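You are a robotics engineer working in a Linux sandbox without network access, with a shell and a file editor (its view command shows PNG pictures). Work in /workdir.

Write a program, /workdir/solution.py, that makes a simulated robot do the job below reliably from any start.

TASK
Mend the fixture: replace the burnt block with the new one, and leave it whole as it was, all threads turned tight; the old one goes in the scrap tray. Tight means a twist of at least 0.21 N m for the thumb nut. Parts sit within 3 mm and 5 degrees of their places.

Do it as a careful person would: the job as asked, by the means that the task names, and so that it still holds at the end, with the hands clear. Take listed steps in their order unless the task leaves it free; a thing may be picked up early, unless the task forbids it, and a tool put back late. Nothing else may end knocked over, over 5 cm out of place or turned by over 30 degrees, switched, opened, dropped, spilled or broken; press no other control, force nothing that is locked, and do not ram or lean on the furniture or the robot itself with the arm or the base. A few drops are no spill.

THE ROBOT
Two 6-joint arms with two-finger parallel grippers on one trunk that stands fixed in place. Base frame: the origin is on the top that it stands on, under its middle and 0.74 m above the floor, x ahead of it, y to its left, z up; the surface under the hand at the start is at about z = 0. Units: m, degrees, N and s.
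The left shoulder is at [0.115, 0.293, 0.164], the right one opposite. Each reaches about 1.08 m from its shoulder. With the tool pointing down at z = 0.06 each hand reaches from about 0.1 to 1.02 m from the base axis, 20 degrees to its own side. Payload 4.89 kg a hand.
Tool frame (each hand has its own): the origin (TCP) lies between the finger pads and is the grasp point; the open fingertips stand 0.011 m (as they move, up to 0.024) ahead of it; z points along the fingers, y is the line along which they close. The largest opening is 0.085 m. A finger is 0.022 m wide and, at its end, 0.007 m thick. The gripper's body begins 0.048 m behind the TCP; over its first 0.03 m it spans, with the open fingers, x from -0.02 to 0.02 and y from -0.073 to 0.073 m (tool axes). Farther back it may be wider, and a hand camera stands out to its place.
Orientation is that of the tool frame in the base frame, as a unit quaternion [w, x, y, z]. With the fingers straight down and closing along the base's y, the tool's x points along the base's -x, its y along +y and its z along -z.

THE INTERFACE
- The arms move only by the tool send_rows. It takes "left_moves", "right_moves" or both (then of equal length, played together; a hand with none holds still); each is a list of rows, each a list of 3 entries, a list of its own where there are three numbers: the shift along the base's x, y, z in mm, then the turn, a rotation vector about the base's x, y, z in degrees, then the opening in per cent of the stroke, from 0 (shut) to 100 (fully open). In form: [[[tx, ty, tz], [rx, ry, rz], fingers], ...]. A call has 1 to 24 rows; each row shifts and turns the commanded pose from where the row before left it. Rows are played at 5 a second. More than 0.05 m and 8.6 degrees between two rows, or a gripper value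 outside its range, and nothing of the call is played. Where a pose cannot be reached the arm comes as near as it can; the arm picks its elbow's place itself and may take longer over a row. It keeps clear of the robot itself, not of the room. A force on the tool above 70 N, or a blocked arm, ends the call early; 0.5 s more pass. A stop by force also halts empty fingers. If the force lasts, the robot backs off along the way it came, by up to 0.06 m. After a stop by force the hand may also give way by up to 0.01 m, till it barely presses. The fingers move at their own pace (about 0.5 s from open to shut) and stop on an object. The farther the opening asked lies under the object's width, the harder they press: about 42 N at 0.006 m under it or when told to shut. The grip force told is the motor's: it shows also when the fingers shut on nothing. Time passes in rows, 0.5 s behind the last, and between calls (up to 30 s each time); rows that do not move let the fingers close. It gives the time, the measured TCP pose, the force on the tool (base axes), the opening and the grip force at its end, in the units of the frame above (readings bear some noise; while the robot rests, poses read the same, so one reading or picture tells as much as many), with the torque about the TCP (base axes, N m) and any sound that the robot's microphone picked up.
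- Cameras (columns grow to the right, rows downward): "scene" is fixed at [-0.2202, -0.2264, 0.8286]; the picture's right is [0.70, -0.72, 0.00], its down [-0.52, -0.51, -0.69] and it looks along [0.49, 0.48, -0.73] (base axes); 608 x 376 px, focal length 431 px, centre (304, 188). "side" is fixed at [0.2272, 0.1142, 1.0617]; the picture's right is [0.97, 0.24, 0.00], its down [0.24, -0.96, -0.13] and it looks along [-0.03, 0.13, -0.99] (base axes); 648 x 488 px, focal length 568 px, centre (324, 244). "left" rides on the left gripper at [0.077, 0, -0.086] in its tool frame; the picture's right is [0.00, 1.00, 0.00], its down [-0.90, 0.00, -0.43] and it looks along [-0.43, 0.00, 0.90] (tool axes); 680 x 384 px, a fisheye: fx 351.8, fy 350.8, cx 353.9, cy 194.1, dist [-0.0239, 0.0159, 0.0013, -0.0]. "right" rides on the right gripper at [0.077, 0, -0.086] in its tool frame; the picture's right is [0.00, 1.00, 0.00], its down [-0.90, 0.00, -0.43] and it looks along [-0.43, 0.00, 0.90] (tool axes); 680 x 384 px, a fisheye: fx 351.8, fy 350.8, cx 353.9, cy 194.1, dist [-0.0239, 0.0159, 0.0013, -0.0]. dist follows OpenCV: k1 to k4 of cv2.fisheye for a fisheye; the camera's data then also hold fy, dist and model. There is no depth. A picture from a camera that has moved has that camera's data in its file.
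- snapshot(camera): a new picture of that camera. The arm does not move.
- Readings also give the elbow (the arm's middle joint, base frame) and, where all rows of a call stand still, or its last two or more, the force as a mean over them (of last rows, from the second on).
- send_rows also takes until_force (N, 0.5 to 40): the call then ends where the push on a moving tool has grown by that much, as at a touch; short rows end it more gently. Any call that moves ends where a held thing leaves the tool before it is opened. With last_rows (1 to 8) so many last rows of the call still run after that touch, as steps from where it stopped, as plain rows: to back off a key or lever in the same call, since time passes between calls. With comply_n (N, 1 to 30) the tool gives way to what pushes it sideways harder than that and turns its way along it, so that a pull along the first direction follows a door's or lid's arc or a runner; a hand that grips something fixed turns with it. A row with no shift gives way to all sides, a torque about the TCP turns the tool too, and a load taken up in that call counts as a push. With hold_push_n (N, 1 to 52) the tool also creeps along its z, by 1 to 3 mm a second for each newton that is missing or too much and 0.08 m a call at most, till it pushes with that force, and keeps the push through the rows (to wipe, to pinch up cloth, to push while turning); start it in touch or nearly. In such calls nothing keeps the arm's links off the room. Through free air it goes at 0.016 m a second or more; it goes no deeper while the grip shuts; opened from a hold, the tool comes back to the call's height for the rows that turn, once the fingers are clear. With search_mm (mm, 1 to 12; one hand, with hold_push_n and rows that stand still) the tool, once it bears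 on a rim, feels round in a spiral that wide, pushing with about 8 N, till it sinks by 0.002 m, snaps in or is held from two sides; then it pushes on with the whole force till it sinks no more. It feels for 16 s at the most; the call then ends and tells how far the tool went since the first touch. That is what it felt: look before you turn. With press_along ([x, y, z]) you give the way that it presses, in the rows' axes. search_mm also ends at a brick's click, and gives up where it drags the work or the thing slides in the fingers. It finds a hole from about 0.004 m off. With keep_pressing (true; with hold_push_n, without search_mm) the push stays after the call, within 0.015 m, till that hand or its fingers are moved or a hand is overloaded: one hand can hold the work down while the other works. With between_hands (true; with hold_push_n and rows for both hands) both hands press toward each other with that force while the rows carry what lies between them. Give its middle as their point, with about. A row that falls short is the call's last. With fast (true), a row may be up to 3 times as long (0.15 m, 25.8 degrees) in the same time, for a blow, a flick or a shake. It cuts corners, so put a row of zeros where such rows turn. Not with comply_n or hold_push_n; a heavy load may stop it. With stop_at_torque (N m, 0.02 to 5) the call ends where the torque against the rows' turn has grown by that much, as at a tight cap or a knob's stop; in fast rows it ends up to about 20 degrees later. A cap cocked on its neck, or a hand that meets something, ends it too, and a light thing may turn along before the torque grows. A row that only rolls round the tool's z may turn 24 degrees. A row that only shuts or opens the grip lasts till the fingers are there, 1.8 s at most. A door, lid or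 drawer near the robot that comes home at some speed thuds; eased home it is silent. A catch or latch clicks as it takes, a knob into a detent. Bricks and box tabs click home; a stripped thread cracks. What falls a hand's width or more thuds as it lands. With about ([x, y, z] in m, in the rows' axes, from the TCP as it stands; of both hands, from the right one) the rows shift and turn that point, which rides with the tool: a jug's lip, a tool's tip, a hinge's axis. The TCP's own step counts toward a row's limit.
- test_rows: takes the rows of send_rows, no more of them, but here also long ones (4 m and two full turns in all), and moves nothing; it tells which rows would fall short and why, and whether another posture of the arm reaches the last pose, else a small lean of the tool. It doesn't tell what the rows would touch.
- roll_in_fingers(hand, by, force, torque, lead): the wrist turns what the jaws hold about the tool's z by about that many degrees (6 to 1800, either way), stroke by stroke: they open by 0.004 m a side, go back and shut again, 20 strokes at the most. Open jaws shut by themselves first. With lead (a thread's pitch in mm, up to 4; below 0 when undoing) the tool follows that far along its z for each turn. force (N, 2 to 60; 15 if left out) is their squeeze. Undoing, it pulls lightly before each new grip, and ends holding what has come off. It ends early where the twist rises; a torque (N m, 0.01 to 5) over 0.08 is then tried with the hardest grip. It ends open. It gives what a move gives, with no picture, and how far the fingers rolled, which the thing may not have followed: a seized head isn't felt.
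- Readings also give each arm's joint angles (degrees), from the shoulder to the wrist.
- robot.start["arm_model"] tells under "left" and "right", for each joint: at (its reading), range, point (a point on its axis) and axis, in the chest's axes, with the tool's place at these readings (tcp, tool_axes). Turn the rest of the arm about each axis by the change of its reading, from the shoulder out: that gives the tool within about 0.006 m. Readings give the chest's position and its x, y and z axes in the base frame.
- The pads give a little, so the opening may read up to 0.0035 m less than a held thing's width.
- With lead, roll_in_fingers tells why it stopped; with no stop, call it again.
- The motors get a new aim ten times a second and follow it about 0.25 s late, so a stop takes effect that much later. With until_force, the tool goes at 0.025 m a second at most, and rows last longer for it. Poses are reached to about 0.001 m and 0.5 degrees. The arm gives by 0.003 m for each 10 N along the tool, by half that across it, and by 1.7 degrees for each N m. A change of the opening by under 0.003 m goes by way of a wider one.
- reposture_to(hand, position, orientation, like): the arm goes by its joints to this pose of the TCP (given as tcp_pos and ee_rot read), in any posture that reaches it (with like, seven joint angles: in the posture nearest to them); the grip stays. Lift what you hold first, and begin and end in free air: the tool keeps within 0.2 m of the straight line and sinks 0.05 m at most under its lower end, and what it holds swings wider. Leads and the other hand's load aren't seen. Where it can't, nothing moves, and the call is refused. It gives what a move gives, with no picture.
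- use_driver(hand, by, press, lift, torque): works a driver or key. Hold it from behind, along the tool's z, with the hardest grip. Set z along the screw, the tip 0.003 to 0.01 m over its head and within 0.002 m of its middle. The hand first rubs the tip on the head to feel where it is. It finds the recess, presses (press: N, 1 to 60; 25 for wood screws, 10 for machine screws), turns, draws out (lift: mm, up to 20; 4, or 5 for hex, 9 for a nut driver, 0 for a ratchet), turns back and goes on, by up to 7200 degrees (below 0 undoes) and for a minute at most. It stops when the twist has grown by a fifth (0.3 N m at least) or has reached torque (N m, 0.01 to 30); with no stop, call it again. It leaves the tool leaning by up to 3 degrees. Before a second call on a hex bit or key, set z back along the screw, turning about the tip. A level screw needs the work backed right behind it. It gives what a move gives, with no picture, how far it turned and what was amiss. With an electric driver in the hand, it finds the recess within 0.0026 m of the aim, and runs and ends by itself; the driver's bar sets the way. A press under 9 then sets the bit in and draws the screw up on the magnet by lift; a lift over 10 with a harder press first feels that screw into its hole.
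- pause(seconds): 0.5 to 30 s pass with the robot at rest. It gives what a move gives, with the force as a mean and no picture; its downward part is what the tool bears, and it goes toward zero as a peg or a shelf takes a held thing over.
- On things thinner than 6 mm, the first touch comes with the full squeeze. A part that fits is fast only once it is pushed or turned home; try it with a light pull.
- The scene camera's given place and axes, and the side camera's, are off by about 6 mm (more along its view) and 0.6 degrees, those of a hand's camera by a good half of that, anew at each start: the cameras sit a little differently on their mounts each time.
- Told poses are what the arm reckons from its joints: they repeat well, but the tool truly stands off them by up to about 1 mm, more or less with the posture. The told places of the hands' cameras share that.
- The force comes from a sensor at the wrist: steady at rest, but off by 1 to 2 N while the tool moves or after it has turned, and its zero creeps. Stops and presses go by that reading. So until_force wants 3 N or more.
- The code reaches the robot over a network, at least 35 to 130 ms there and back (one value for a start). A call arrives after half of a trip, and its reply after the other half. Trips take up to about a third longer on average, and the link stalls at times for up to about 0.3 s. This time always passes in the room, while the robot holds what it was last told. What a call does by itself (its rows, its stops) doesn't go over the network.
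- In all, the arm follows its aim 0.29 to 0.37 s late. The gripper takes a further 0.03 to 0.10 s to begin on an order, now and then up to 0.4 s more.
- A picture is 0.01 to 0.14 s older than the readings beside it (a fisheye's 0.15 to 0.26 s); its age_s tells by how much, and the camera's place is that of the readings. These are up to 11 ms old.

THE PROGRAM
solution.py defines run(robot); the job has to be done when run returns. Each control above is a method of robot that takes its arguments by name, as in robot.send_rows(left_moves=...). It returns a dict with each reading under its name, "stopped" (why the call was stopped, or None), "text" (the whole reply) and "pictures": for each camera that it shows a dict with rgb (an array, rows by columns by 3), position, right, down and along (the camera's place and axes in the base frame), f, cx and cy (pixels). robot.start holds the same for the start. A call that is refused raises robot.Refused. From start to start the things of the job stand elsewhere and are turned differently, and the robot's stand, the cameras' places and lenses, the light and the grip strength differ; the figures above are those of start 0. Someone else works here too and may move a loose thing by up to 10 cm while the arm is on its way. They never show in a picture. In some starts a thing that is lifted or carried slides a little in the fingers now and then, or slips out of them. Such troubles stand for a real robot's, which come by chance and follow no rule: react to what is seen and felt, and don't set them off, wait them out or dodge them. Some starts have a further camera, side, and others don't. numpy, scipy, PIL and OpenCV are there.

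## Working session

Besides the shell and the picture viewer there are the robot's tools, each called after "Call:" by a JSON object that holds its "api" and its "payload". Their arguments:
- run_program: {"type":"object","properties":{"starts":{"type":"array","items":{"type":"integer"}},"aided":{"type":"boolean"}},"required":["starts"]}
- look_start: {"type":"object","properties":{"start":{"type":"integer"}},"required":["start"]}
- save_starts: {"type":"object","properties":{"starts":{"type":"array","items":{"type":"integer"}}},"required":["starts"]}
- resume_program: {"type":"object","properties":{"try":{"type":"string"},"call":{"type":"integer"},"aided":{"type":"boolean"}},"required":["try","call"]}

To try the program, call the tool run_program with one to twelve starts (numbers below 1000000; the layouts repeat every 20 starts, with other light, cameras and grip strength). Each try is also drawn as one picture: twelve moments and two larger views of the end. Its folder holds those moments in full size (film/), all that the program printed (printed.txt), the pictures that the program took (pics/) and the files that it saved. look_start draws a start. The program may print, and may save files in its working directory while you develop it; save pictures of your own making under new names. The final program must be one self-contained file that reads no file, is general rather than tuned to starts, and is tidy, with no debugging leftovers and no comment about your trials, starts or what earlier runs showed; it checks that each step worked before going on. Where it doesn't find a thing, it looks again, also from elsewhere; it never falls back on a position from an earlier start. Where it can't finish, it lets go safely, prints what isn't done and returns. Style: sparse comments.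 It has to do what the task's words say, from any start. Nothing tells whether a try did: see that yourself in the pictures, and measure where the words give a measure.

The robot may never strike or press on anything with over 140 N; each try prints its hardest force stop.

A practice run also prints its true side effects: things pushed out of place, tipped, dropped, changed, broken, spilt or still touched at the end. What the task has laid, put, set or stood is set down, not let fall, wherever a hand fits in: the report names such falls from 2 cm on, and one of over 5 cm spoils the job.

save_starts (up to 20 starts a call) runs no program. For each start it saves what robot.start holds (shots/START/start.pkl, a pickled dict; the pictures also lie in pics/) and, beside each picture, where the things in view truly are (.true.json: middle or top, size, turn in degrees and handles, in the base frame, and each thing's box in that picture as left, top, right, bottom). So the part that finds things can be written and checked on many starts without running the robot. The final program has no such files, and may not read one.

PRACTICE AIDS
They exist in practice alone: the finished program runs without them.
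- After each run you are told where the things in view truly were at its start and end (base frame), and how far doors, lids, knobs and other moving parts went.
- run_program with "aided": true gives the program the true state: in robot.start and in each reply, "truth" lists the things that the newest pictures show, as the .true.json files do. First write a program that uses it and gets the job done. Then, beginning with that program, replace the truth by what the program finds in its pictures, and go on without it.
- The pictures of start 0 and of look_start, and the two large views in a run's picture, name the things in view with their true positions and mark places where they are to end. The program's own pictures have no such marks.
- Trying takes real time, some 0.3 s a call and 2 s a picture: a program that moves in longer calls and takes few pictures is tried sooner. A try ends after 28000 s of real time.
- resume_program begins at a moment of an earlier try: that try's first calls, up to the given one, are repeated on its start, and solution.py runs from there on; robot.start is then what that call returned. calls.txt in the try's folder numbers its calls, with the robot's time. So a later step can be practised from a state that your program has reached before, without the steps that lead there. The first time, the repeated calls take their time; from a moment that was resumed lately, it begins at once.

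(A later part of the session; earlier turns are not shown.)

```bash
cd /workdir && sed -n 1,620p solution.py
```

```text
"""Mends the fixture: takes it apart, swaps the burnt block for the new one and builds it up again.

Poses are 4 x 4 matrices in the base frame. A part's origin is the middle of its foot. A hand's
frame is its tool frame turned z up: the fingers close along y and the camera sits on the -x side.
"""
import re
from contextlib import suppress
from functools import partial
from itertools import islice, product

import cv2
import numpy as np
from numpy.linalg import inv, norm
from scipy import ndimage
from scipy.optimize import least_squares, minimize
from scipy.spatial.distance import cdist
from scipy.spatial.transform import Rotation


# ---------------------------------------------------------------- geometry

def pose(shift=(0, 0, 0), turn=(0, 0, 0)):
    matrix = np.eye(4)
    matrix[:3, :3] = Rotation.from_rotvec(turn, degrees=True).as_matrix()
    matrix[:3, 3] = shift
    return matrix


def flat(x=0.0, y=0.0, z=0.0, yaw=0.0):
    return pose((x, y, z), (0, 0, yaw))


def nudged(matrix, shift=(0, 0, 0), turn=(0, 0, 0)):
    """The pose shifted and turned about its own origin, in the base's axes."""
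    return pose(matrix[:3, 3] + shift, turn) @ pose(-matrix[:3, 3]) @ matrix


def carry(matrix, points):
    return np.asarray(points) @ matrix[:3, :3].T + matrix[:3, 3]


def yaw_of(matrix):
    return np.degrees(np.arctan2(matrix[1, 0] - matrix[0, 1], matrix[0, 0] + matrix[1, 1]))


def tilt_of(matrix):
    return np.degrees(np.arccos(np.clip(matrix[2, 2], -1, 1)))


def level_across(axis):
    """The level direction at right angles to this one."""
    return flat(yaw=np.degrees(np.arctan2(axis[1], axis[0])))[:3, 1]


def wrap(angle, period=360):
    return (angle + period / 2) % period - period / 2


def spread(half, step):
    count = int(round(half / step))
    return np.arange(-count, count + 1) * step


def rectangle(length, width):
    return np.array([[1, 1], [-1, 1], [-1, -1], [1, -1]]) * [length / 2, width / 2]


def circle(radius, x=0.0, count=12):
    angles = np.linspace(0, 2 * np.pi, count, endpoint=False)
    return np.c_[x + radius * np.cos(angles), radius * np.sin(angles)]


def walk(polygon, step):
    """Evenly spaced points along a closed polygon, with their directions."""
    points, directions = [], []
    for a, b in zip(polygon, np.roll(polygon, -1, axis=0)):
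        count = max(1, int(norm(b - a) / step))
        points += [a + (b - a) * (i + 0.5) / count for i in range(count)]
        directions += [(b - a) / norm(b - a)] * count
    return np.array(points), np.array(directions)


def at_height(points, z):
    return np.c_[points, np.full(len(points), z)]


def box(length, width, height, x=0.0, y=0.0):
    corners = rectangle(length, width) + (x, y)
    return np.r_[at_height(corners, 0), at_height(corners, height)]


def depth_in(polygon, point):
    return cv2.pointPolygonTest(np.float32(polygon * 1000), np.multiply(point, 1000.0), True) / 1000


class Shape:
    """A prism with holes. An edge sample holds its place, its direction and two face normals."""

    def __init__(self, outline, low, high, window=None, bores=(), hub=None, height=None, rounding=0.0):
        self.outline, self.low, self.high = outline, low, high
        self.height = height or high
        self.length, self.width = np.ptp(outline, axis=0)
        self.is_plate = window is not None
        holes = [*bores] if window is None else [window[::-1], *bores]
        samples = []
        for polygon in (outline, *holes):
            inset = rounding if polygon is outline else 0.0
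            for point, (dx, dy) in zip(*walk(polygon, 0.002)):
                for z, up in ((high, 1), (low * (polygon is outline), -1)):
                    side = (0, 0, up) if any(polygon is bore for bore in bores) else (dy, -dx, 0)
                    place = np.array([*point, z]) - inset * np.array([dy, -dx, up])
                    samples.append([place, (dx, dy, 0), (0, 0, up), side])
        if hub is not None:
            samples += [[(*point, 0), (*way, 0), (0, 0, -1), (0, 0, -1)]
                        for point, way in zip(*walk(hub, 0.002))]
        self.edges = np.array(samples)
        rim = np.r_[outline, walk(outline, 0.01)[0]]
        foot = at_height(outline if hub is None else hub, 0)
        self.hull = np.r_[at_height(rim, low), at_height(rim, high), foot]
        self.bulk = np.r_[at_height(rim, low), at_height(rim, self.height), at_height(rim / 2, 0)]
        self.middle = np.array([0, 0, (low + high) / 2])
        self.rails = []
        if self.is_plate:
            width = np.ptp(window[:, 1])
            self.rails = [box(0.022, (self.width - width) / 2, high, 0, side * (self.width + width) / 4)
                          for side in (1, -1)]
        grid = product(spread(self.length / 2, 0.004), spread(self.width / 2, 0.004))
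        self.face = at_height([point for point in grid if depth_in(outline, point) > 0.002 and
                               all(depth_in(hole, point) < -0.002 for hole in holes)], high)

    def edges_at(self, x, z):
        edges = self.edges.copy()
        edges[:, 0] += (x, 0, z)
        return edges


STUD_X, STUD_TOP, PITCH, THREAD = 0.058, 0.072, 0.00125, 0.007
BLOCK_Z, GUIDE_Z, FRAME_Z, NUT_Z, RIM_Z, TRAY_FLOOR = 0.022, 0.04, 0.05, 0.06, 0.028, 0.004
BORES = [circle(0.0046, STUD_X), circle(0.0046, -STUD_X)]
NUT = Shape(circle(0.0148, count=48), 0.006, 0.016, bores=[circle(0.0043)], hub=circle(0.008, count=24))
FRAME = Shape(rectangle(0.14, 0.05), 0, 0.01, rectangle(0.049, 0.035), BORES, rounding=0.0003)
GUIDE = Shape(rectangle(0.14, 0.05), 0, 0.01, rectangle(0.036, 0.024), BORES, rounding=0.0002)
BLOCK = Shape(np.array([[22, 15], [-22, 15], [-22, -15], [15, -15], [22, -8]]) / 1000,
              0, 0.018, height=0.024, rounding=0.00015)
TRAY = Shape(rectangle(0.11, 0.1), 0, 0.025)
TRAY_SOLIDS = [box(0.11, 0.1, TRAY_FLOOR), *(box(0.006, 0.1, 0.025, x) for x in (-0.052, 0.052)),
               *(box(0.11, 0.006, 0.025, 0, y) for y in (-0.047, 0.047))]
BASE = rectangle(0.17, 0.08)
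FIXTURE_SOLIDS = [box(0.17, 0.08, BLOCK_Z), box(0.055, 0.041, RIM_Z),
                  box(0.054, 0.096, 0.017), box(0.21, 0.024, 0.006),
                  *(box(0.016, 0.016, GUIDE_Z, x) for x in (STUD_X, -STUD_X)),
                  *(box(0.008, 0.008, STUD_TOP, x) for x in (STUD_X, -STUD_X))]
LEAFLET = np.array([[0, 0.21, 0], [0, -0.21, 0], [0.135, -0.21, 0.265], [0.135, 0.21, 0.265]])
WHOLE_FIXTURE = np.r_[FRAME.edges_at(0, FRAME_Z)[abs(FRAME.edges[:, 0, 0]) < 0.04],
                      NUT.edges_at(STUD_X, NUT_Z), NUT.edges_at(-STUD_X, NUT_Z)]
POCKET_MARK = (0.0205, -0.0135, 0.026)


def finger_reach(width):
    """How far the fingertips stand below the TCP at this opening."""
    return np.interp(width, (0, 0.03, 0.05, 0.068, 0.085), (0.0243, 0.0239, 0.0212, 0.017, 0.0113))


# ---------------------------------------------------------------- vision

# Tests on log(R/G), log(B/G) and log(G), each relative to the mat.
COLOURS = {
    'mat': lambda r, b, g: (abs(r) < 0.1) & (abs(b) < 0.09) & (g > -1.0),
    'blue': lambda r, b, g: (b > 0.25) & (b - r > 0.35),
    'brass': lambda r, b, g: (b < -0.09) & (r > 0.08) & (r < 0.5),
    'orange': lambda r, b, g: (b < -0.1) & (r > 0.38 - 0.4 * g.clip(0)),
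    'white': lambda r, b, g: (r > 0.12) & (r < 0.36) & (b > 0.035) & (b < 0.22) & (g > -0.3),
    'paper': lambda r, b, g: (r > 0.12) & (r < 0.36) & (b > -0.06) & (b < 0.18) & (g > -0.45),
    'red': lambda r, b, g: (r > 0.6) & (b > -0.08),
    'charred': lambda r, b, g: (r > 0.17) & (r < 0.62) & (g < -0.42),
}


class View:
    """One picture of a hand camera; trim corrects the camera's told place, axes and lens."""

    def __init__(self, picture, hand, width, trim):
        self.told = np.eye(4)
        self.told[:3] = np.array([picture[k] for k in ('right', 'down', 'along', 'position')]).T
        self.lens = np.array([picture[k] for k in ('f', 'fy', 'cx', 'cy')])
        self.dist = np.array(picture['dist'], float)
        self.hand = hand
        self.adjust(trim)
        rgb = np.asarray(picture['rgb'], np.float32)
        self.size = rgb.shape[:2]
        self.sharp = cv2.GaussianBlur(rgb, (0, 0), 0.7)
        logs = np.log(cv2.GaussianBlur(rgb, (0, 0), 1.0) + 6)
        red, green, blue = np.moveaxis(logs, 2, 0)
        mat = (green > red + 0.08) & (green > blue - 0.02) & (green > np.log(50))
        logs = logs - np.median(logs[mat] if mat.any() else logs.reshape(-1, 3), axis=0)
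        red, green, blue = np.moveaxis(logs, 2, 0)
        self.tints = np.array([red - green, blue - green, green])
        soft = np.log(cv2.GaussianBlur(rgb, (0, 0), 1.5) + 20)
        self.slopes = np.stack(np.gradient(soft, axis=(1, 0)), axis=-1)
        self.blind = self.finger_mask(width)

    def adjust(self, trim):
        self.camera = self.told @ pose(trim[:3], trim[3:6])
        self.focal = self.lens[:2] * (1 + trim[6])
        self.centre = self.lens[2:] + trim[7:9]

    def radius(self, angle):
        return angle * np.polyval([*self.dist[::-1], 1], angle ** 2)

    def pixels(self, local):
        across = np.hypot(local[..., 0], local[..., 1]) + 1e-12
        scale = self.radius(np.minimum(np.arctan2(across, local[..., 2]), 1.6)) / across
        return local[..., :2] * scale[..., None] * self.focal + self.centre

    def project(self, points):
        return self.pixels(carry(inv(self.camera), points))

    def on_plane(self, pixels, z):
        plane = (np.asarray(pixels, float) - self.centre) / self.focal
        radii = norm(plane, axis=1) + 1e-12
        table = np.linspace(0, 1.6, 400)
        angles = np.interp(radii, self.radius(table), table)
        rays = np.c_[plane * (np.sin(angles) / radii)[:, None], np.cos(angles)]
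        rays = rays @ self.camera[:3, :3].T
        lengths = (z - self.camera[2, 3]) / np.minimum(rays[:, 2], -0.05)
        return (self.camera[:3, 3] + rays * lengths[:, None])[:, :2]

    def index(self, pixels):
        columns, rows = np.moveaxis(np.rint(pixels).astype(int), -1, 0)
        return rows.clip(0, self.size[0] - 1), columns.clip(0, self.size[1] - 1)

    def cover(self, points):
        """Mask of the convex body with these points."""
        mask = np.zeros(self.size, np.uint8)
        cv2.fillConvexPoly(mask, cv2.convexHull(np.rint(self.project(points)).astype(np.int32)), 1)
        return mask > 0

    def cover_flat(self, corners):
        """Mask of a large flat polygon, whose sides the lens bends."""
        steps = np.linspace(0, 1, 8, endpoint=False)[:, None]
        rim = np.concatenate([a + steps * (b - a) for a, b in zip(corners, np.roll(corners, -1, 0))])
        mask = np.zeros(self.size, np.uint8)
        cv2.fillPoly(mask, [np.rint(self.project(rim) * 8).astype(np.int32)], 1, shift=3)
        return mask > 0

    def finger_mask(self, width):
        mask = np.ones(self.size, bool)
        mask[3:-3, 3:-3] = False
        tip, inner = -finger_reach(width), width / 2
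        for side in (1, -1):
            pad = product((-0.012, 0.012), (side * (inner - 0.001), side * (inner + 0.011)),
                          (tip - 0.001, tip + 0.05))
            link = product((-0.02, 0.02), (side * (inner + 0.006), side * (inner + 0.032)),
                           (tip + 0.039, tip + 0.07))
            knuckle = product((-0.02, 0.02), (side * (inner + 0.01), side * 0.078),
                              (tip + 0.056, tip + 0.1))
            for corners in (pad, link, knuckle):
                mask |= self.cover(carry(self.hand, list(corners)))
        return mask

    def mask(self, colour):
        mask = COLOURS[colour](*self.tints)
        return (mask | self.glare_on(mask) if colour == 'brass' else mask) & ~self.blind

    def glare_on(self, mask):
        """The small overexposed patches that border on this mask."""
        light = self.tints[2]
        labels, count = ndimage.label((light > max(light.max() - 0.12, 0.25)) & ~mask)
        rims = ndimage.maximum_filter(labels, 9)[labels == 0]
        borders = np.bincount(rims, mask[labels == 0] - 0.1, count + 1) > 0
        return (borders & (np.bincount(labels.ravel()) < 6000))[labels]

    def tint_at(self, points):
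        rows, columns = self.index(self.project(points))
        return self.tints[:, rows, columns]

    def facing(self, edges, place):
        """The edge samples that face the camera: model points, pixels and pixel normals."""
        local = inv(self.camera) @ place
        points, directions = edges[:, 0], edges[:, 1]
        sight = inv(local)[:3, 3] - points
        facing = np.einsum('nkj,nj->nk', edges[:, 2:], sight / norm(sight, axis=1)[:, None])
        seen = facing.max(axis=1) > 0.2
        points, directions = points[seen], directions[seen]
        pixels = self.pixels(carry(local, points))
        along = self.pixels(carry(local, points + 1e-4 * directions)) - pixels
        along /= norm(along, axis=1)[:, None] + 1e-12
        return points, pixels, along[:, ::-1] * (1, -1)

    def nearest_edges(self, pixels, normals, reach):
        """Offsets along the normals to the clearest edge within reach, and its contrast."""
        steps = spread(reach + 1, 0.5)
        spots = (pixels[:, None] + steps[:, None] * normals[:, None]).astype(np.float32)
        profile = cv2.remap(self.sharp, spots[..., 0], spots[..., 1], cv2.INTER_CUBIC)
        slope, steps = norm(profile[:, 2:] - profile[:, :-2], axis=2), steps[2:-2]
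        before, here, after = slope[:, :-2], slope[:, 1:-1], slope[:, 2:]
        peaks = np.where((here >= before) & (here > after), here, 0)
        best = np.arange(len(pixels)), np.argmax(peaks * np.exp(-(steps / reach) ** 2), axis=1)
        bend = np.minimum(before[best] - 2 * here[best] + after[best], -1e-6)
        between = np.clip(0.25 * (before[best] - after[best]) / bend, -0.25, 0.25)
        return steps[best[1]] + between, peaks[best]


def patches(mask, least=40):
    """Outlines of the connected patches in a mask, largest first."""
    closed = cv2.morphologyEx(mask.astype(np.uint8), cv2.MORPH_CLOSE, np.ones((5, 5), np.uint8))
    opened = cv2.morphologyEx(closed, cv2.MORPH_OPEN, np.ones((3, 3), np.uint8))
    outlines = cv2.findContours(opened, cv2.RETR_EXTERNAL, cv2.CHAIN_APPROX_NONE)[0]
    outlines = sorted(outlines, key=cv2.contourArea, reverse=True)
    return [outline[:, 0] for outline in outlines if cv2.contourArea(outline) >= least]


def filled(outlines, size):
    return cv2.drawContours(np.zeros(size, np.uint8), outlines, -1, 1, cv2.FILLED) > 0


def bounding_box(points):
    """Middle, length, width and yaw of the smallest rectangle round these points."""
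    middle, (length, width), yaw = cv2.minAreaRect((points[:, :2] * 1000).astype(np.float32))
    if length < width:
        length, width, yaw = width, length, yaw + 90
    return np.array(middle) / 1000, length / 1000, width / 1000, yaw


def overlay(masks, render, guesses, stride):
    """Slides and turns a silhouette until it covers each view's mask; gives its pose and the overlap."""
    gains = {view: np.where(view.blind, 0, np.where(mask, 1, -1)) for view, mask in masks.items()}
    results = []
    for guess in guesses:
        def moved(change):
            return nudged(guess, (change[0] * stride, change[1] * stride, 0), (0, 0, change[2] * 12))

        def cost(change):
            place = moved(change)
            return -sum(gain[render(view, place)].sum() for view, gain in gains.items())

        simplex = np.r_[np.zeros((1, 3)), np.eye(3)]
        best = minimize(cost, simplex[0], method='Nelder-Mead', options={
            'initial_simplex': simplex, 'xatol': 0.03, 'fatol': np.inf, 'maxfev': 160})
        results.append((best.fun, moved(best.x)))
    place = min(results, key=lambda result: result[0])[1]
    pairs = np.hstack([np.array([render(view, place), mask])[:, ~view.blind] for view, mask in masks.items()])
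    return place, pairs.all(axis=0).sum() / max(pairs.any(axis=0).sum(), 1)


def sweep(view, edges, places, shifts):
    """The one of these places, moved by one of these shifts, whose edges match the picture best."""
    best = (-1.0, places[0])
    moves = np.asarray(shifts) @ view.camera[:3, :3]
    for place in places:
        points, _, normals = view.facing(edges, place)
        stride = 1 + len(points) // 140
        points, normals = points[::stride], normals[::stride]
        spots = view.index(view.pixels(carry(inv(view.camera) @ place, points) + moves[:, None]))
        slopes = view.slopes[spots]
        across = norm(np.einsum('snck,nk->snc', slopes, normals), axis=2)
        along = norm(np.einsum('snck,nk->snc', slopes, normals[:, ::-1] * (1, -1)), axis=2)
        match = np.maximum(across - 1.5 * along, 0)
        scores = np.where(view.blind[spots], 0.25, match / (match + 0.04)).mean(axis=1)
        if scores.max() > best[0]:
            best = (scores.max(), pose(shifts[int(scores.argmax())]) @ place)
    return best[1]


def fit_edges(views, edges, model, numbers):
    """Fits the numbers, scaled to a unit prior; model(numbers, view) is the shape's pose there.

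    Gives the numbers and the share of the shape's edges that the pictures bear out.
    """
    support = 0.0
    for reach in (4, 2.5, 1.5, 1.5):
        matches, total = [], 0
        for view in views:
            points, pixels, normals = view.facing(edges, model(numbers, view))
            offsets, contrast = view.nearest_edges(pixels, normals, reach)
            open_to_view = ~view.blind[view.index(pixels)]
            keep = open_to_view & (contrast > 2.5)
            total += max(open_to_view.sum(), 0.4 * len(points))
            aims = pixels + offsets[:, None] * normals
            weights = np.minimum(contrast / 12, 1)
            matches.append((view, points[keep], aims[keep], normals[keep], weights[keep]))

        def gaps(values):
            return np.concatenate([
                ((view.project(carry(model(values, view), points)) - aims) * normals).sum(axis=1)
                for view, points, aims, normals, _ in matches])

        def residuals(values):
            errors = gaps(values)
            softened = errors / np.sqrt(1 + (errors / (0.5 * reach)) ** 2)
            return np.r_[softened * np.concatenate([match[4] for match in matches]), values]

        numbers = least_squares(residuals, numbers, max_nfev=12).x
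        support = (abs(gaps(numbers)) < 0.8).sum() / total
    return numbers, support


def refine(view, edges, place, play):
    """Edge fit about a place; play is the prior spread along its axes (m) and about them (degrees)."""
    def model(numbers, _):
        change = numbers * play
        return place @ pose(change[:3], change[3:])

    numbers, support = fit_edges([view], edges, model, np.zeros(6))
    return model(numbers, view), support


def likely_middles(views, masks, shape, near):
    """The spots round a point where the masks of all the views meet in a lump of the shape's size."""
    step = 0.004
    axes = near[0] + spread(0.14, step), near[1] + spread(0.14, step), np.arange(-0.008, 0.11, step)
    grid = np.stack(np.meshgrid(*axes, indexing='ij'), axis=-1)
    votes = np.mean([np.where(view.blind, 0.5, mask)[view.index(view.project(grid))]
                     for view, mask in zip(views, masks)], axis=0) ** 3
    size = np.array([shape.length / 3, shape.length / 3, 0.004]) / step
    lumps = ndimage.gaussian_filter(votes, size) - ndimage.gaussian_filter(votes, size * (2, 2, 1))
    peaks = (lumps == ndimage.maximum_filter(lumps, 7)) & (lumps > max(0.4 * lumps.max(), 0.03))
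    return grid[peaks][np.argsort(-lumps[peaks])]


def fit_silhouettes(views, masks, shape, middle):
    """Poses near this middle, however turned, whose silhouettes follow the masks' rims; best first."""
    points = shape.hull - shape.middle
    ball = middle + Rotation.random(200, 0).apply((0, 0, norm(points, axis=1).max() + 0.008))
    gaps, rims = [], []
    for view, mask in zip(views, masks):
        outside = ~(mask | view.blind)
        gaps.append(ndimage.distance_transform_edt(outside))
        rim = np.argwhere(mask & ndimage.binary_dilation(outside) & view.cover(ball))[:, ::-1]
        rims.append(np.random.default_rng(0).permutation(rim)[:100])

    def misfits(place):
        errors = []
        for view, gap, rim in zip(views, gaps, rims):
            pixels = view.project(carry(place, points))
            corners = pixels[cv2.convexHull(np.float32(pixels), returnPoints=False)[:, 0]]
            normals = (np.roll(corners, -1, axis=0) - corners)[:, ::-1] * (1, -1)
            normals /= norm(normals, axis=1)[:, None] + 1e-12
            errors.append((rim @ normals.T - (corners * normals).sum(axis=1)).max(axis=1))
            errors.append(ndimage.map_coordinates(gap, pixels.T[::-1], order=1, mode='nearest'))
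        return np.concatenate(errors)

    def fitted(guess):
        def placed(numbers):
            return nudged(guess, numbers[:3] * 0.003, numbers[3:] * 6)

        def softened(numbers):
            errors = misfits(placed(numbers))
            return np.sign(errors) * np.sqrt(np.log1p((errors / 3) ** 2))

        fit = least_squares(softened, np.zeros(6), bounds=(-8, 8), max_nfev=20)
        return fit.cost, placed(fit.x) @ pose(-shape.middle)

    guesses = [pose(middle, turn) for turn in Rotation.random(600, 0).as_rotvec(degrees=True)]
    guesses.sort(key=lambda guess: np.log1p(abs(misfits(guess)) / 3).sum())
    fits = sorted(map(fitted, guesses[:8] + guesses[8:120:14]), key=lambda fit: fit[0])
    return [place for _, place in fits]


def on_nearest_face(place, shape):
    """The pose tipped about the shape's middle until one of its axes is plumb."""
    axis = place[:3, abs(place[2, :3]).argmax()]
    tip = Rotation.align_vectors([(0, 0, np.sign(axis[2]))], [axis])[0].as_rotvec(degrees=True)
    return nudged(place @ pose(shape.middle), turn=tip) @ pose(-shape.middle)


def fit_freely(views, shape, guesses):
    """Edge fit in all six freedoms, from the best guess and its half turns; gives pose and support."""
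    def fitted(guess, turn=(0, 0, 0)):
        def model(numbers, _):
            change = numbers * (0.002, 0.002, 0.002, 5, 5, 5)
            return guess @ pose(shape.middle, turn) @ pose(change[:3], change[3:]) @ pose(-shape.middle)

        numbers, support = fit_edges(views, shape.edges, model, np.zeros(6))
        place = model(numbers, None)
        count = sum(len(view.facing(shape.edges, place)[0]) for view in views)
        return count * (support - 0.5), place, support

    axes, unlike = slice(2 if shape is NUT else 0, 3), []
    for guess in (option for guess in guesses for option in (guess, on_nearest_face(guess, shape))):
        if all(abs(np.diag(inv(other) @ guess)[axes]).min() < 0.99 for other in unlike):
            unlike.append(guess)
    rough = max(map(fitted, unlike[:8]), key=lambda fit: fit[2])[1]
    return max((fitted(rough, turn) for turn in 180 * np.eye(4, 3)), key=lambda fit: fit[0])[1:]


def calibrate(views, guess):
    """The camera's trim and the fixture's pose that best explain these views of the whole fixture."""
    priors = np.array([0.002, 0.002, 0.005, 0.15, 0.15, 0.2, 0.005, 0.7, 0.7, 0.01, 0.01, 5])
    marks = at_height(FRAME.outline * 0.6, NUT_Z + 0.006)
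    shifts = list(product(spread(0.0135, 0.0015), spread(0.0135, 0.0015), spread(0.012, 0.004)))
    sighted = []
    for view in views:
        place = sweep(view, WHOLE_FIXTURE, [guess @ flat(yaw=a) for a in spread(3, 1.5)], shifts)
        place, _ = refine(view, WHOLE_FIXTURE, place, (0.003, 0.003, 0.004, 0.5, 0.5, 2))
        sighted.append(view.project(carry(place, marks)))

    def model(numbers, view):
        values = numbers * priors
        view.adjust(values[:9])
        return guess @ flat(values[9], values[10], 0, values[11])

    def residuals(numbers):
        places = [model(numbers, view) for view in views]
        pixels = [view.project(carry(place, marks)) for view, place in zip(views, places)]
        return np.r_[np.ravel(np.subtract(pixels, sighted)), numbers]

    rough = least_squares(residuals, np.zeros(12), loss='soft_l1', f_scale=2).x
    numbers, support = fit_edges(views, WHOLE_FIXTURE, model, rough)
    return (numbers * priors)[:9], model(numbers, views[0]), support


def redder_end(view, place, mark):
    """By how much a mark's spot is redder than the spot half a turn round."""
    spot = at_height(np.r_[circle(0.0007, count=6), circle(0.0016)], 0) + mark
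    scores = [np.sort(view.tint_at(carry(place @ flat(yaw=yaw), spot))[0])[-6:].mean()
              for yaw in (0, 180)]
    return scores[0] - scores[1]


# ---------------------------------------------------------------- arms

WRIST = (0, 0, 0.242)


class Setback(Exception):
    """A step went wrong and may be tried again."""


class OutOfReach(Setback):
    """The working hand has no clear way to where it is needed."""


class Unfinished(Exception):
    """The job cannot go on."""


def hand_pose(stance):
    """A stance is x, y, z, an unwrapped yaw, and the lean about the hand's own x and y."""
    return flat(*stance[:4]) @ pose(turn=(stance[4], stance[5], 0))


def stance_of(matrix, near):
    yaw = near + wrap(yaw_of(matrix) - near)
    lean = Rotation.from_matrix((flat(yaw=-yaw) @ matrix)[:3, :3]).as_rotvec(degrees=True)
    return np.r_[matrix[:3, 3], yaw, lean[:2]]


def upright(x, y, z, yaw):
    return np.array([x, y, z, yaw, 0.0, 0.0])


def at_z(stance, z):
    return np.r_[stance[:2], z, stance[3:]]


def raised(stance, by):
    return at_z(stance, stance[2] + by)


def stances_along(path):
    steps = [np.linspace(a, b, 2 + int(norm((b - a)[:3]) / 0.012 + norm((b - a)[3:]) / 8))[1:]
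             for a, b in zip(path, path[1:])]
    return np.concatenate([path[:1], *steps])


class Arm:
    STROKE = 0.085

    def __init__(self, robot, side):
        self.robot, self.side = robot, side
        self.sign = 1 if side == 'left' else -1
        self.reading = robot.start
        self.opening = self.STROKE
        self.trim = np.zeros(9)
        self.fixture = None
        self.pivot = np.array(robot.start['arm_model'][side]['point'][0][:2])
        # Rows move the commanded pose, which is never told: aim estimates it, doubt is its variance.
        self.aim, self.doubt = self.stance, np.ones(6)

    def read(self, name):
        return self.reading[f'{self.side}_{name}']

    @property
    def hand(self):
        w, x, y, z = self.read('ee_rot')
        matrix = pose(self.read('tcp_pos'))
        matrix[:3, :3] = Rotation.from_quat([x, y, z, w]).as_matrix() * (-1, 1, -1)
        return matrix

    @property
    def middle_yaw(self):
        """The yaw at which the wrist is in the middle of its range."""
        return -self.sign * self.read('joint angles')[0]

    @property
    def stance(self):
        return stance_of(self.hand, self.middle_yaw + self.sign * self.read('joint angles')[6])

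    @property
    def width(self):
        return self.read('width')

    def rest(self, count=1):
        return [[[0, 0, 0], [0, 0, 0], float(100 * self.opening / self.STROKE)]] * count

    def rows(self, path, step, turn):
        rows = []
        for here, there in zip([self.aim, *path], path):
            change = there - here
            only_rolls = norm(np.delete(change, 3)) < 1e-9
            limit = turn if only_rolls or step > 0.05 else min(turn, 8.4)
            count = int(np.ceil(max(norm(change[:3]) / step,
                                    (abs(change[3]) + norm(change[4:])) / limit)))
            poses = [hand_pose(here + change * i / max(count, 1)) for i in range(count + 1)]
            for a, b in zip(poses, poses[1:]):
                spin = Rotation.from_matrix((b @ inv(a))[:3, :3]).as_rotvec(degrees=True)
                rows.append([((b - a)[:3, 3] * 1000).tolist(), spin.tolist(), self.rest()[0][2]])
            if norm(change[:3]) > 0.004:
                rows += self.rest()
```

Call:
{"api": "run_program", "payload": {"starts": [310,311,312,313,314,316,317,318,300,301,305,306]}}

```text
start 310: the program ran to its end; ended at 945 s after 614 calls; force stops 0; side effects: none; picture: runs/024_start310/film.png
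truly, at the start (base frame, m): new block middle [0.411, -0.113, 0.012], turned 58.0 degrees; guide plate middle [0.34, 0.1, 0.045], turned -90.0 degrees; nest frame middle [0.34, 0.1, 0.055], turned -90.0 degrees; thumb nut middle [0.34, 0.158, 0.068], turned -90.0 degrees; thumb nut middle [0.34, 0.042, 0.068], turned -90.0 degrees; burnt block middle [0.34, 0.1, 0.034], turned -90.0 degrees; head scrap top [0.264, -0.101, 0.004], turned 173.0 degrees; fixture leaflet middle [0.567, 0.164, 0.133], turned -96.0 degrees; scrap tray middle [0.264, -0.101, 0.013], turned 173.0 degrees
truly, at the end (base frame, m): new block middle [0.34, 0.1, 0.034], turned -90.0 degrees; guide plate middle [0.34, 0.1, 0.045], turned -90.0 degrees; nest frame middle [0.34, 0.1, 0.055], turned -90.0 degrees; thumb nut middle [0.34, 0.158, 0.068], turned -105.0 degrees; thumb nut middle [0.34, 0.042, 0.068], turned -60.0 degrees; burnt block middle [0.264, -0.1, 0.016], turned -142.0 degrees; head scrap top [0.264, -0.101, 0.004], turned 173.0 degrees
The first thumb nut bears a twist of 0.31 N m.
The second thumb nut bears a twist of 0.30 N m.
The fixture is mended and the burnt block lies in the scrap tray.

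start 311: the program ran to its end; ended at 898 s after 632 calls; force stops 0; side effects: none; picture: runs/024_start311/film.png
truly, at the start (base frame, m): new block middle [0.264, 0.038, 0.012], turned -168.0 degrees; guide plate middle [0.34, 0.05, 0.045], turned -90.0 degrees; nest frame middle [0.34, 0.05, 0.055], turned -90.0 degrees; thumb nut middle [0.34, 0.108, 0.068], turned -90.0 degrees; thumb nut middle [0.34, -0.008, 0.068], turned -90.0 degrees; burnt block middle [0.34, 0.05, 0.034], turned -90.0 degrees; head scrap top [0.292, -0.138, 0.004], turned 155.0 degrees; fixture leaflet middle [0.579, 0.018, 0.133], turned -70.0 degrees; scrap tray middle [0.292, -0.138, 0.013], turned 155.0 degrees
truly, at the end (base frame, m): new block middle [0.34, 0.05, 0.034], turned -89.0 degrees; guide plate middle [0.339, 0.05, 0.045], turned -90.0 degrees; nest frame middle [0.34, 0.05, 0.055], turned -90.0 degrees; thumb nut middle [0.34, 0.108, 0.068], turned -108.0 degrees; thumb nut middle [0.34, -0.008, 0.068], turned -61.0 degrees; burnt block middle [0.29, -0.138, 0.016], turned -159.0 degrees; head scrap top [0.292, -0.138, 0.004], turned 155.0 degrees
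The first thumb nut bears a twist of 0.34 N m.
The second thumb nut bears a twist of 0.38 N m.
The fixture is mended and the burnt block lies in the scrap tray.

start 312: the program ran to its end; ended at 950 s after 669 calls; force stops 0; side effects: none; picture: runs/024_start312/film.png
truly, at the start (base frame, m): new block middle [0.331, -0.017, 0.012], turned 27.0 degrees; guide plate middle [0.34, 0.15, 0.045], turned -90.0 degrees; nest frame middle [0.34, 0.15, 0.055], turned -90.0 degrees; thumb nut middle [0.34, 0.208, 0.068], turned -90.0 degrees; thumb nut middle [0.34, 0.092, 0.068], turned -90.0 degrees; burnt block middle [0.34, 0.15, 0.034], turned -90.0 degrees; head scrap top [0.368, -0.181, 0.004], turned -98.0 degrees; fixture leaflet middle [0.554, 0.15, 0.133], turned -76.0 degrees; scrap tray middle [0.368, -0.181, 0.013], turned -98.0 degrees
truly, at the end (base frame, m): new block middle [0.34, 0.15, 0.034], turned -90.0 degrees; guide plate middle [0.34, 0.15, 0.045], turned -90.0 degrees; nest frame middle [0.341, 0.15, 0.055], turned -90.0 degrees; thumb nut middle [0.34, 0.208, 0.068], turned -107.0 degrees; thumb nut middle [0.34, 0.092, 0.068], turned -107.0 degrees; burnt block middle [0.369, -0.18, 0.016], turned -143.0 degrees; head scrap top [0.368, -0.181, 0.004], turned -98.0 degrees
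The first thumb nut bears a twist of 0.33 N m.
The second thumb nut bears a twist of 0.30 N m.
The fixture is mended and the burnt block lies in the scrap tray.

start 313: the program ran to its end; ended at 865 s after 602 calls; force stops 0; side effects: none; picture: runs/024_start313/film.png
truly, at the start (base frame, m): new block middle [0.191, -0.206, 0.012], turned -106.0 degrees; guide plate middle [0.34, 0.05, 0.045], turned -90.0 degrees; nest frame middle [0.34, 0.05, 0.055], turned -90.0 degrees; thumb nut middle [0.34, 0.108, 0.068], turned -90.0 degrees; thumb nut middle [0.34, -0.008, 0.068], turned -90.0 degrees; burnt block middle [0.34, 0.05, 0.034], turned -90.0 degrees; head scrap top [0.349, -0.139, 0.004], turned 8.0 degrees; fixture leaflet middle [0.635, -0.048, 0.133], turned -95.0 degrees; scrap tray middle [0.349, -0.139, 0.013], turned 8.0 degrees
truly, at the end (base frame, m): new block middle [0.34, 0.05, 0.034], turned -90.0 degrees; guide plate middle [0.341, 0.05, 0.045], turned -90.0 degrees; nest frame middle [0.34, 0.05, 0.055], turned -90.0 degrees; thumb nut middle [0.34, 0.108, 0.068], turned -108.0 degrees; thumb nut middle [0.34, -0.008, 0.068], turned -61.0 degrees; burnt block middle [0.349, -0.136, 0.016], turned -172.0 degrees; head scrap top [0.349, -0.139, 0.004], turned 8.0 degrees
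The first thumb nut bears a twist of 0.33 N m.
The second thumb nut bears a twist of 0.36 N m.
The fixture is mended and the burnt block lies in the scrap tray.

start 314: the program ran to its end; ended at 944 s after 641 calls; force stops 0; side effects: none; picture: runs/024_start314/film.png
truly, at the start (base frame, m): new block middle [0.286, -0.159, 0.012], turned 72.0 degrees; guide plate middle [0.34, 0.05, 0.045], turned -90.0 degrees; nest frame middle [0.34, 0.05, 0.055], turned -90.0 degrees; thumb nut middle [0.34, 0.108, 0.068], turned -90.0 degrees; thumb nut middle [0.34, -0.008, 0.068], turned -90.0 degrees; burnt block middle [0.34, 0.05, 0.034], turned -90.0 degrees; head scrap top [0.187, 0.019, 0.004], turned -55.0 degrees; fixture leaflet middle [0.553, 0.051, 0.133], turned -89.0 degrees
truly, at the end (base frame, m): new block middle [0.34, 0.05, 0.034], turned -90.0 degrees; guide plate middle [0.34, 0.049, 0.045], turned -90.0 degrees; nest frame middle [0.34, 0.05, 0.055], turned -90.0 degrees; thumb nut middle [0.34, 0.108, 0.068], turned -105.0 degrees; thumb nut middle [0.34, -0.008, 0.068], turned -60.0 degrees; burnt block middle [0.188, 0.019, 0.016], turned -145.0 degrees; head scrap top [0.187, 0.019, 0.004], turned -55.0 degrees
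The first thumb nut bears a twist of 0.29 N m.
The second thumb nut bears a twist of 0.29 N m.
The fixture is mended and the burnt block lies in the scrap tray.

start 316: the program ran to its end; ended at 863 s after 603 calls; force stops 0; side effects: none; picture: runs/024_start316/film.png
truly, at the start (base frame, m): new block middle [0.152, 0.053, 0.012], turned 170.0 degrees; guide plate middle [0.29, 0.15, 0.045], turned -90.0 degrees; nest frame middle [0.29, 0.15, 0.055], turned -90.0 degrees; thumb nut middle [0.29, 0.208, 0.068], turned -90.0 degrees; thumb nut middle [0.29, 0.092, 0.068], turned -90.0 degrees; burnt block middle [0.29, 0.15, 0.034], turned -90.0 degrees; head scrap top [0.334, -0.105, 0.004], turned -103.0 degrees; fixture leaflet middle [0.492, 0.28, 0.133], turned -85.0 degrees; scrap tray middle [0.334, -0.105, 0.013], turned -103.0 degrees
truly, at the end (base frame, m): new block middle [0.29, 0.15, 0.034], turned -90.0 degrees; guide plate middle [0.291, 0.149, 0.045], turned -90.0 degrees; nest frame middle [0.29, 0.15, 0.055], turned -90.0 degrees; thumb nut middle [0.29, 0.208, 0.068], turned -61.0 degrees; thumb nut middle [0.29, 0.092, 0.068], turned -106.0 degrees; burnt block middle [0.334, -0.102, 0.016], turned -148.0 degrees; head scrap top [0.334, -0.105, 0.004], turned -103.0 degrees
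The first thumb nut bears a twist of 0.31 N m.
The second thumb nut bears a twist of 0.31 N m.
The fixture is mended and the burnt block lies in the scrap tray.

start 317: the program ran to its end; ended at 887 s after 643 calls; force stops 0; side effects: none; picture: runs/024_start317/film.png
truly, at the start (base frame, m): new block middle [0.472, -0.068, 0.012], turned -155.0 degrees; guide plate middle [0.34, 0.1, 0.045], turned -90.0 degrees; nest frame middle [0.34, 0.1, 0.055], turned -90.0 degrees; thumb nut middle [0.34, 0.158, 0.068], turned -90.0 degrees; thumb nut middle [0.34, 0.042, 0.068], turned -90.0 degrees; burnt block middle [0.34, 0.1, 0.034], turned -90.0 degrees; head scrap top [0.368, -0.207, 0.004], turned -121.0 degrees; fixture leaflet middle [0.634, 0.005, 0.133], turned -85.0 degrees; scrap tray middle [0.368, -0.207, 0.013], turned -121.0 degrees
truly, at the end (base frame, m): new block middle [0.34, 0.1, 0.034], turned -90.0 degrees; guide plate middle [0.34, 0.101, 0.045], turned -90.0 degrees; nest frame middle [0.34, 0.1, 0.055], turned -90.0 degrees; thumb nut middle [0.34, 0.158, 0.068], turned -110.0 degrees; thumb nut middle [0.34, 0.042, 0.068], turned -67.0 degrees; burnt block middle [0.368, -0.207, 0.016], turned -165.0 degrees; head scrap top [0.368, -0.207, 0.004], turned -121.0 degrees
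The first thumb nut bears a twist of 0.34 N m.
The second thumb nut bears a twist of 0.41 N m.
The fixture is mended and the burnt block lies in the scrap tray.

start 318: the program ran to its end; ended at 905 s after 600 calls; force stops 0; side effects: none; picture: runs/024_start318/film.png
truly, at the start (base frame, m): new block middle [0.4, -0.06, 0.012], turned 140.0 degrees; guide plate middle [0.29, 0.15, 0.045], turned -90.0 degrees; nest frame middle [0.29, 0.15, 0.055], turned -90.0 degrees; thumb nut middle [0.29, 0.208, 0.068], turned -90.0 degrees; thumb nut middle [0.29, 0.092, 0.068], turned -90.0 degrees; burnt block middle [0.29, 0.15, 0.034], turned -90.0 degrees; head scrap top [0.261, -0.204, 0.004], turned -118.0 degrees; fixture leaflet middle [0.592, 0.025, 0.133], turned -94.0 degrees; scrap tray middle [0.261, -0.204, 0.013], turned -118.0 degrees
truly, at the end (base frame, m): new block middle [0.29, 0.15, 0.034], turned -90.0 degrees; guide plate middle [0.289, 0.151, 0.045], turned -90.0 degrees; nest frame middle [0.29, 0.151, 0.055], turned -90.0 degrees; thumb nut middle [0.29, 0.208, 0.068], turned -149.0 degrees; thumb nut middle [0.29, 0.092, 0.068], turned -121.0 degrees; burnt block middle [0.261, -0.205, 0.016], turned -163.0 degrees; head scrap top [0.261, -0.204, 0.004], turned -118.0 degrees
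The first thumb nut bears a twist of 0.32 N m.
The second thumb nut bears a twist of 0.37 N m.
The fixture is mended and the burnt block lies in the scrap tray.

start 300: the program ran to its end; ended at 1317 s after 808 calls; force stops 0; side effects: none; picture: runs/024_start300/film.png
truly, at the start (base frame, m): new block middle [0.131, 0.152, 0.012], turned -180.0 degrees; guide plate middle [0.24, 0.1, 0.045], turned -90.0 degrees; nest frame middle [0.24, 0.1, 0.055], turned -90.0 degrees; thumb nut middle [0.24, 0.158, 0.068], turned -90.0 degrees; thumb nut middle [0.24, 0.042, 0.068], turned -90.0 degrees; burnt block middle [0.24, 0.1, 0.034], turned -90.0 degrees; head scrap top [0.146, -0.023, 0.004], turned 5.0 degrees; fixture leaflet middle [0.523, 0.104, 0.133], turned -108.0 degrees
truly, at the end (base frame, m): new block middle [0.24, 0.1, 0.034], turned -90.0 degrees; guide plate middle [0.24, 0.101, 0.045], turned -90.0 degrees; nest frame middle [0.24, 0.1, 0.055], turned -90.0 degrees; thumb nut middle [0.24, 0.158, 0.068], turned -150.0 degrees; thumb nut middle [0.24, 0.042, 0.068], turned -61.0 degrees; burnt block middle [0.145, -0.021, 0.016], turned -130.0 degrees; head scrap top [0.146, -0.023, 0.004], turned 5.0 degrees
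Setback with the second thumb nut: stopped in row 21 (right hand): the held thing left the tool; the commanded pose is now the measured one
Setback with the new block: the fingers did not close on the new block
Setback with the new block: there is no clear way for the hand
Setback with the new block: stopped in row 21 (left hand): the held thing left the tool; the commanded pose is now the measured one
Setback with the new block: the fingers did not close on the new block
The first thumb nut bears a twist of 0.30 N m.
The second thumb nut bears a twist of 0.33 N m.
The fixture is mended and the burnt block lies in the scrap tray.

start 301: the program ran to its end; ended at 873 s after 597 calls; force stops 0; side effects: none; picture: runs/024_start301/film.png
truly, at the start (base frame, m): new block middle [0.311, -0.014, 0.012], turned 54.0 degrees; guide plate middle [0.29, 0.15, 0.045], turned -90.0 degrees; nest frame middle [0.29, 0.15, 0.055], turned -90.0 degrees; thumb nut middle [0.29, 0.208, 0.068], turned -90.0 degrees; thumb nut middle [0.29, 0.092, 0.068], turned -90.0 degrees; burnt block middle [0.29, 0.15, 0.034], turned -90.0 degrees; head scrap top [0.217, -0.173, 0.004], turned 166.0 degrees; fixture leaflet middle [0.53, 0.053, 0.133], turned -104.0 degrees
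truly, at the end (base frame, m): new block middle [0.29, 0.15, 0.034], turned -90.0 degrees; guide plate middle [0.289, 0.15, 0.045], turned -90.0 degrees; nest frame middle [0.29, 0.15, 0.055], turned -90.0 degrees; thumb nut middle [0.29, 0.208, 0.068], turned -152.0 degrees; thumb nut middle [0.29, 0.092, 0.068], turned -105.0 degrees; burnt block middle [0.217, -0.171, 0.016], turned -149.0 degrees; head scrap top [0.217, -0.173, 0.004], turned 166.0 degrees
The first thumb nut bears a twist of 0.42 N m.
The second thumb nut bears a twist of 0.33 N m.
The fixture is mended and the burnt block lies in the scrap tray.

start 305: the program ran to its end; ended at 872 s after 634 calls; force stops 0; side effects: none; picture: runs/024_start305/film.png
truly, at the start (base frame, m): new block middle [0.368, -0.073, 0.012], turned 11.0 degrees; guide plate middle [0.29, 0.05, 0.045], turned -90.0 degrees; nest frame middle [0.29, 0.05, 0.055], turned -90.0 degrees; thumb nut middle [0.29, 0.108, 0.068], turned -90.0 degrees; thumb nut middle [0.29, -0.008, 0.068], turned -90.0 degrees; burnt block middle [0.29, 0.05, 0.034], turned -90.0 degrees; head scrap top [0.236, -0.145, 0.004], turned 72.0 degrees; fixture leaflet middle [0.529, -0.018, 0.133], turned -95.0 degrees
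truly, at the end (base frame, m): new block middle [0.29, 0.05, 0.034], turned -90.0 degrees; guide plate middle [0.289, 0.051, 0.045], turned -90.0 degrees; nest frame middle [0.289, 0.051, 0.055], turned -90.0 degrees; thumb nut middle [0.29, 0.108, 0.068], turned -104.0 degrees; thumb nut middle [0.29, -0.008, 0.068], turned -59.0 degrees; burnt block middle [0.235, -0.147, 0.016], turned -152.0 degrees; head scrap top [0.236, -0.145, 0.004], turned 72.0 degrees
The first thumb nut bears a twist of 0.29 N m.
The second thumb nut bears a twist of 0.28 N m.
The fixture is mended and the burnt block lies in the scrap tray.

start 306: the program ran to its end; ended at 905 s after 625 calls; force stops 0; side effects: none; picture: runs/024_start306/film.png
truly, at the start (base frame, m): new block middle [0.387, -0.142, 0.012], turned 20.0 degrees; guide plate middle [0.29, 0.05, 0.045], turned -90.0 degrees; nest frame middle [0.29, 0.05, 0.055], turned -90.0 degrees; thumb nut middle [0.29, 0.108, 0.068], turned -90.0 degrees; thumb nut middle [0.29, -0.008, 0.068], turned -90.0 degrees; burnt block middle [0.29, 0.05, 0.034], turned -90.0 degrees; head scrap top [0.18, -0.16, 0.004], turned -79.0 degrees; fixture leaflet middle [0.563, 0.123, 0.133], turned -105.0 degrees
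truly, at the end (base frame, m): new block middle [0.29, 0.05, 0.034], turned -90.0 degrees; guide plate middle [0.29, 0.05, 0.045], turned -90.0 degrees; nest frame middle [0.291, 0.049, 0.055], turned -90.0 degrees; thumb nut middle [0.29, 0.108, 0.068], turned -105.0 degrees; thumb nut middle [0.29, -0.008, 0.068], turned -63.0 degrees; burnt block middle [0.18, -0.157, 0.016], turned -124.0 degrees; head scrap top [0.18, -0.16, 0.004], turned -79.0 degrees
The first thumb nut bears a twist of 0.32 N m.
The second thumb nut bears a twist of 0.32 N m.
The fixture is mended and the burnt block lies in the scrap tray.
```

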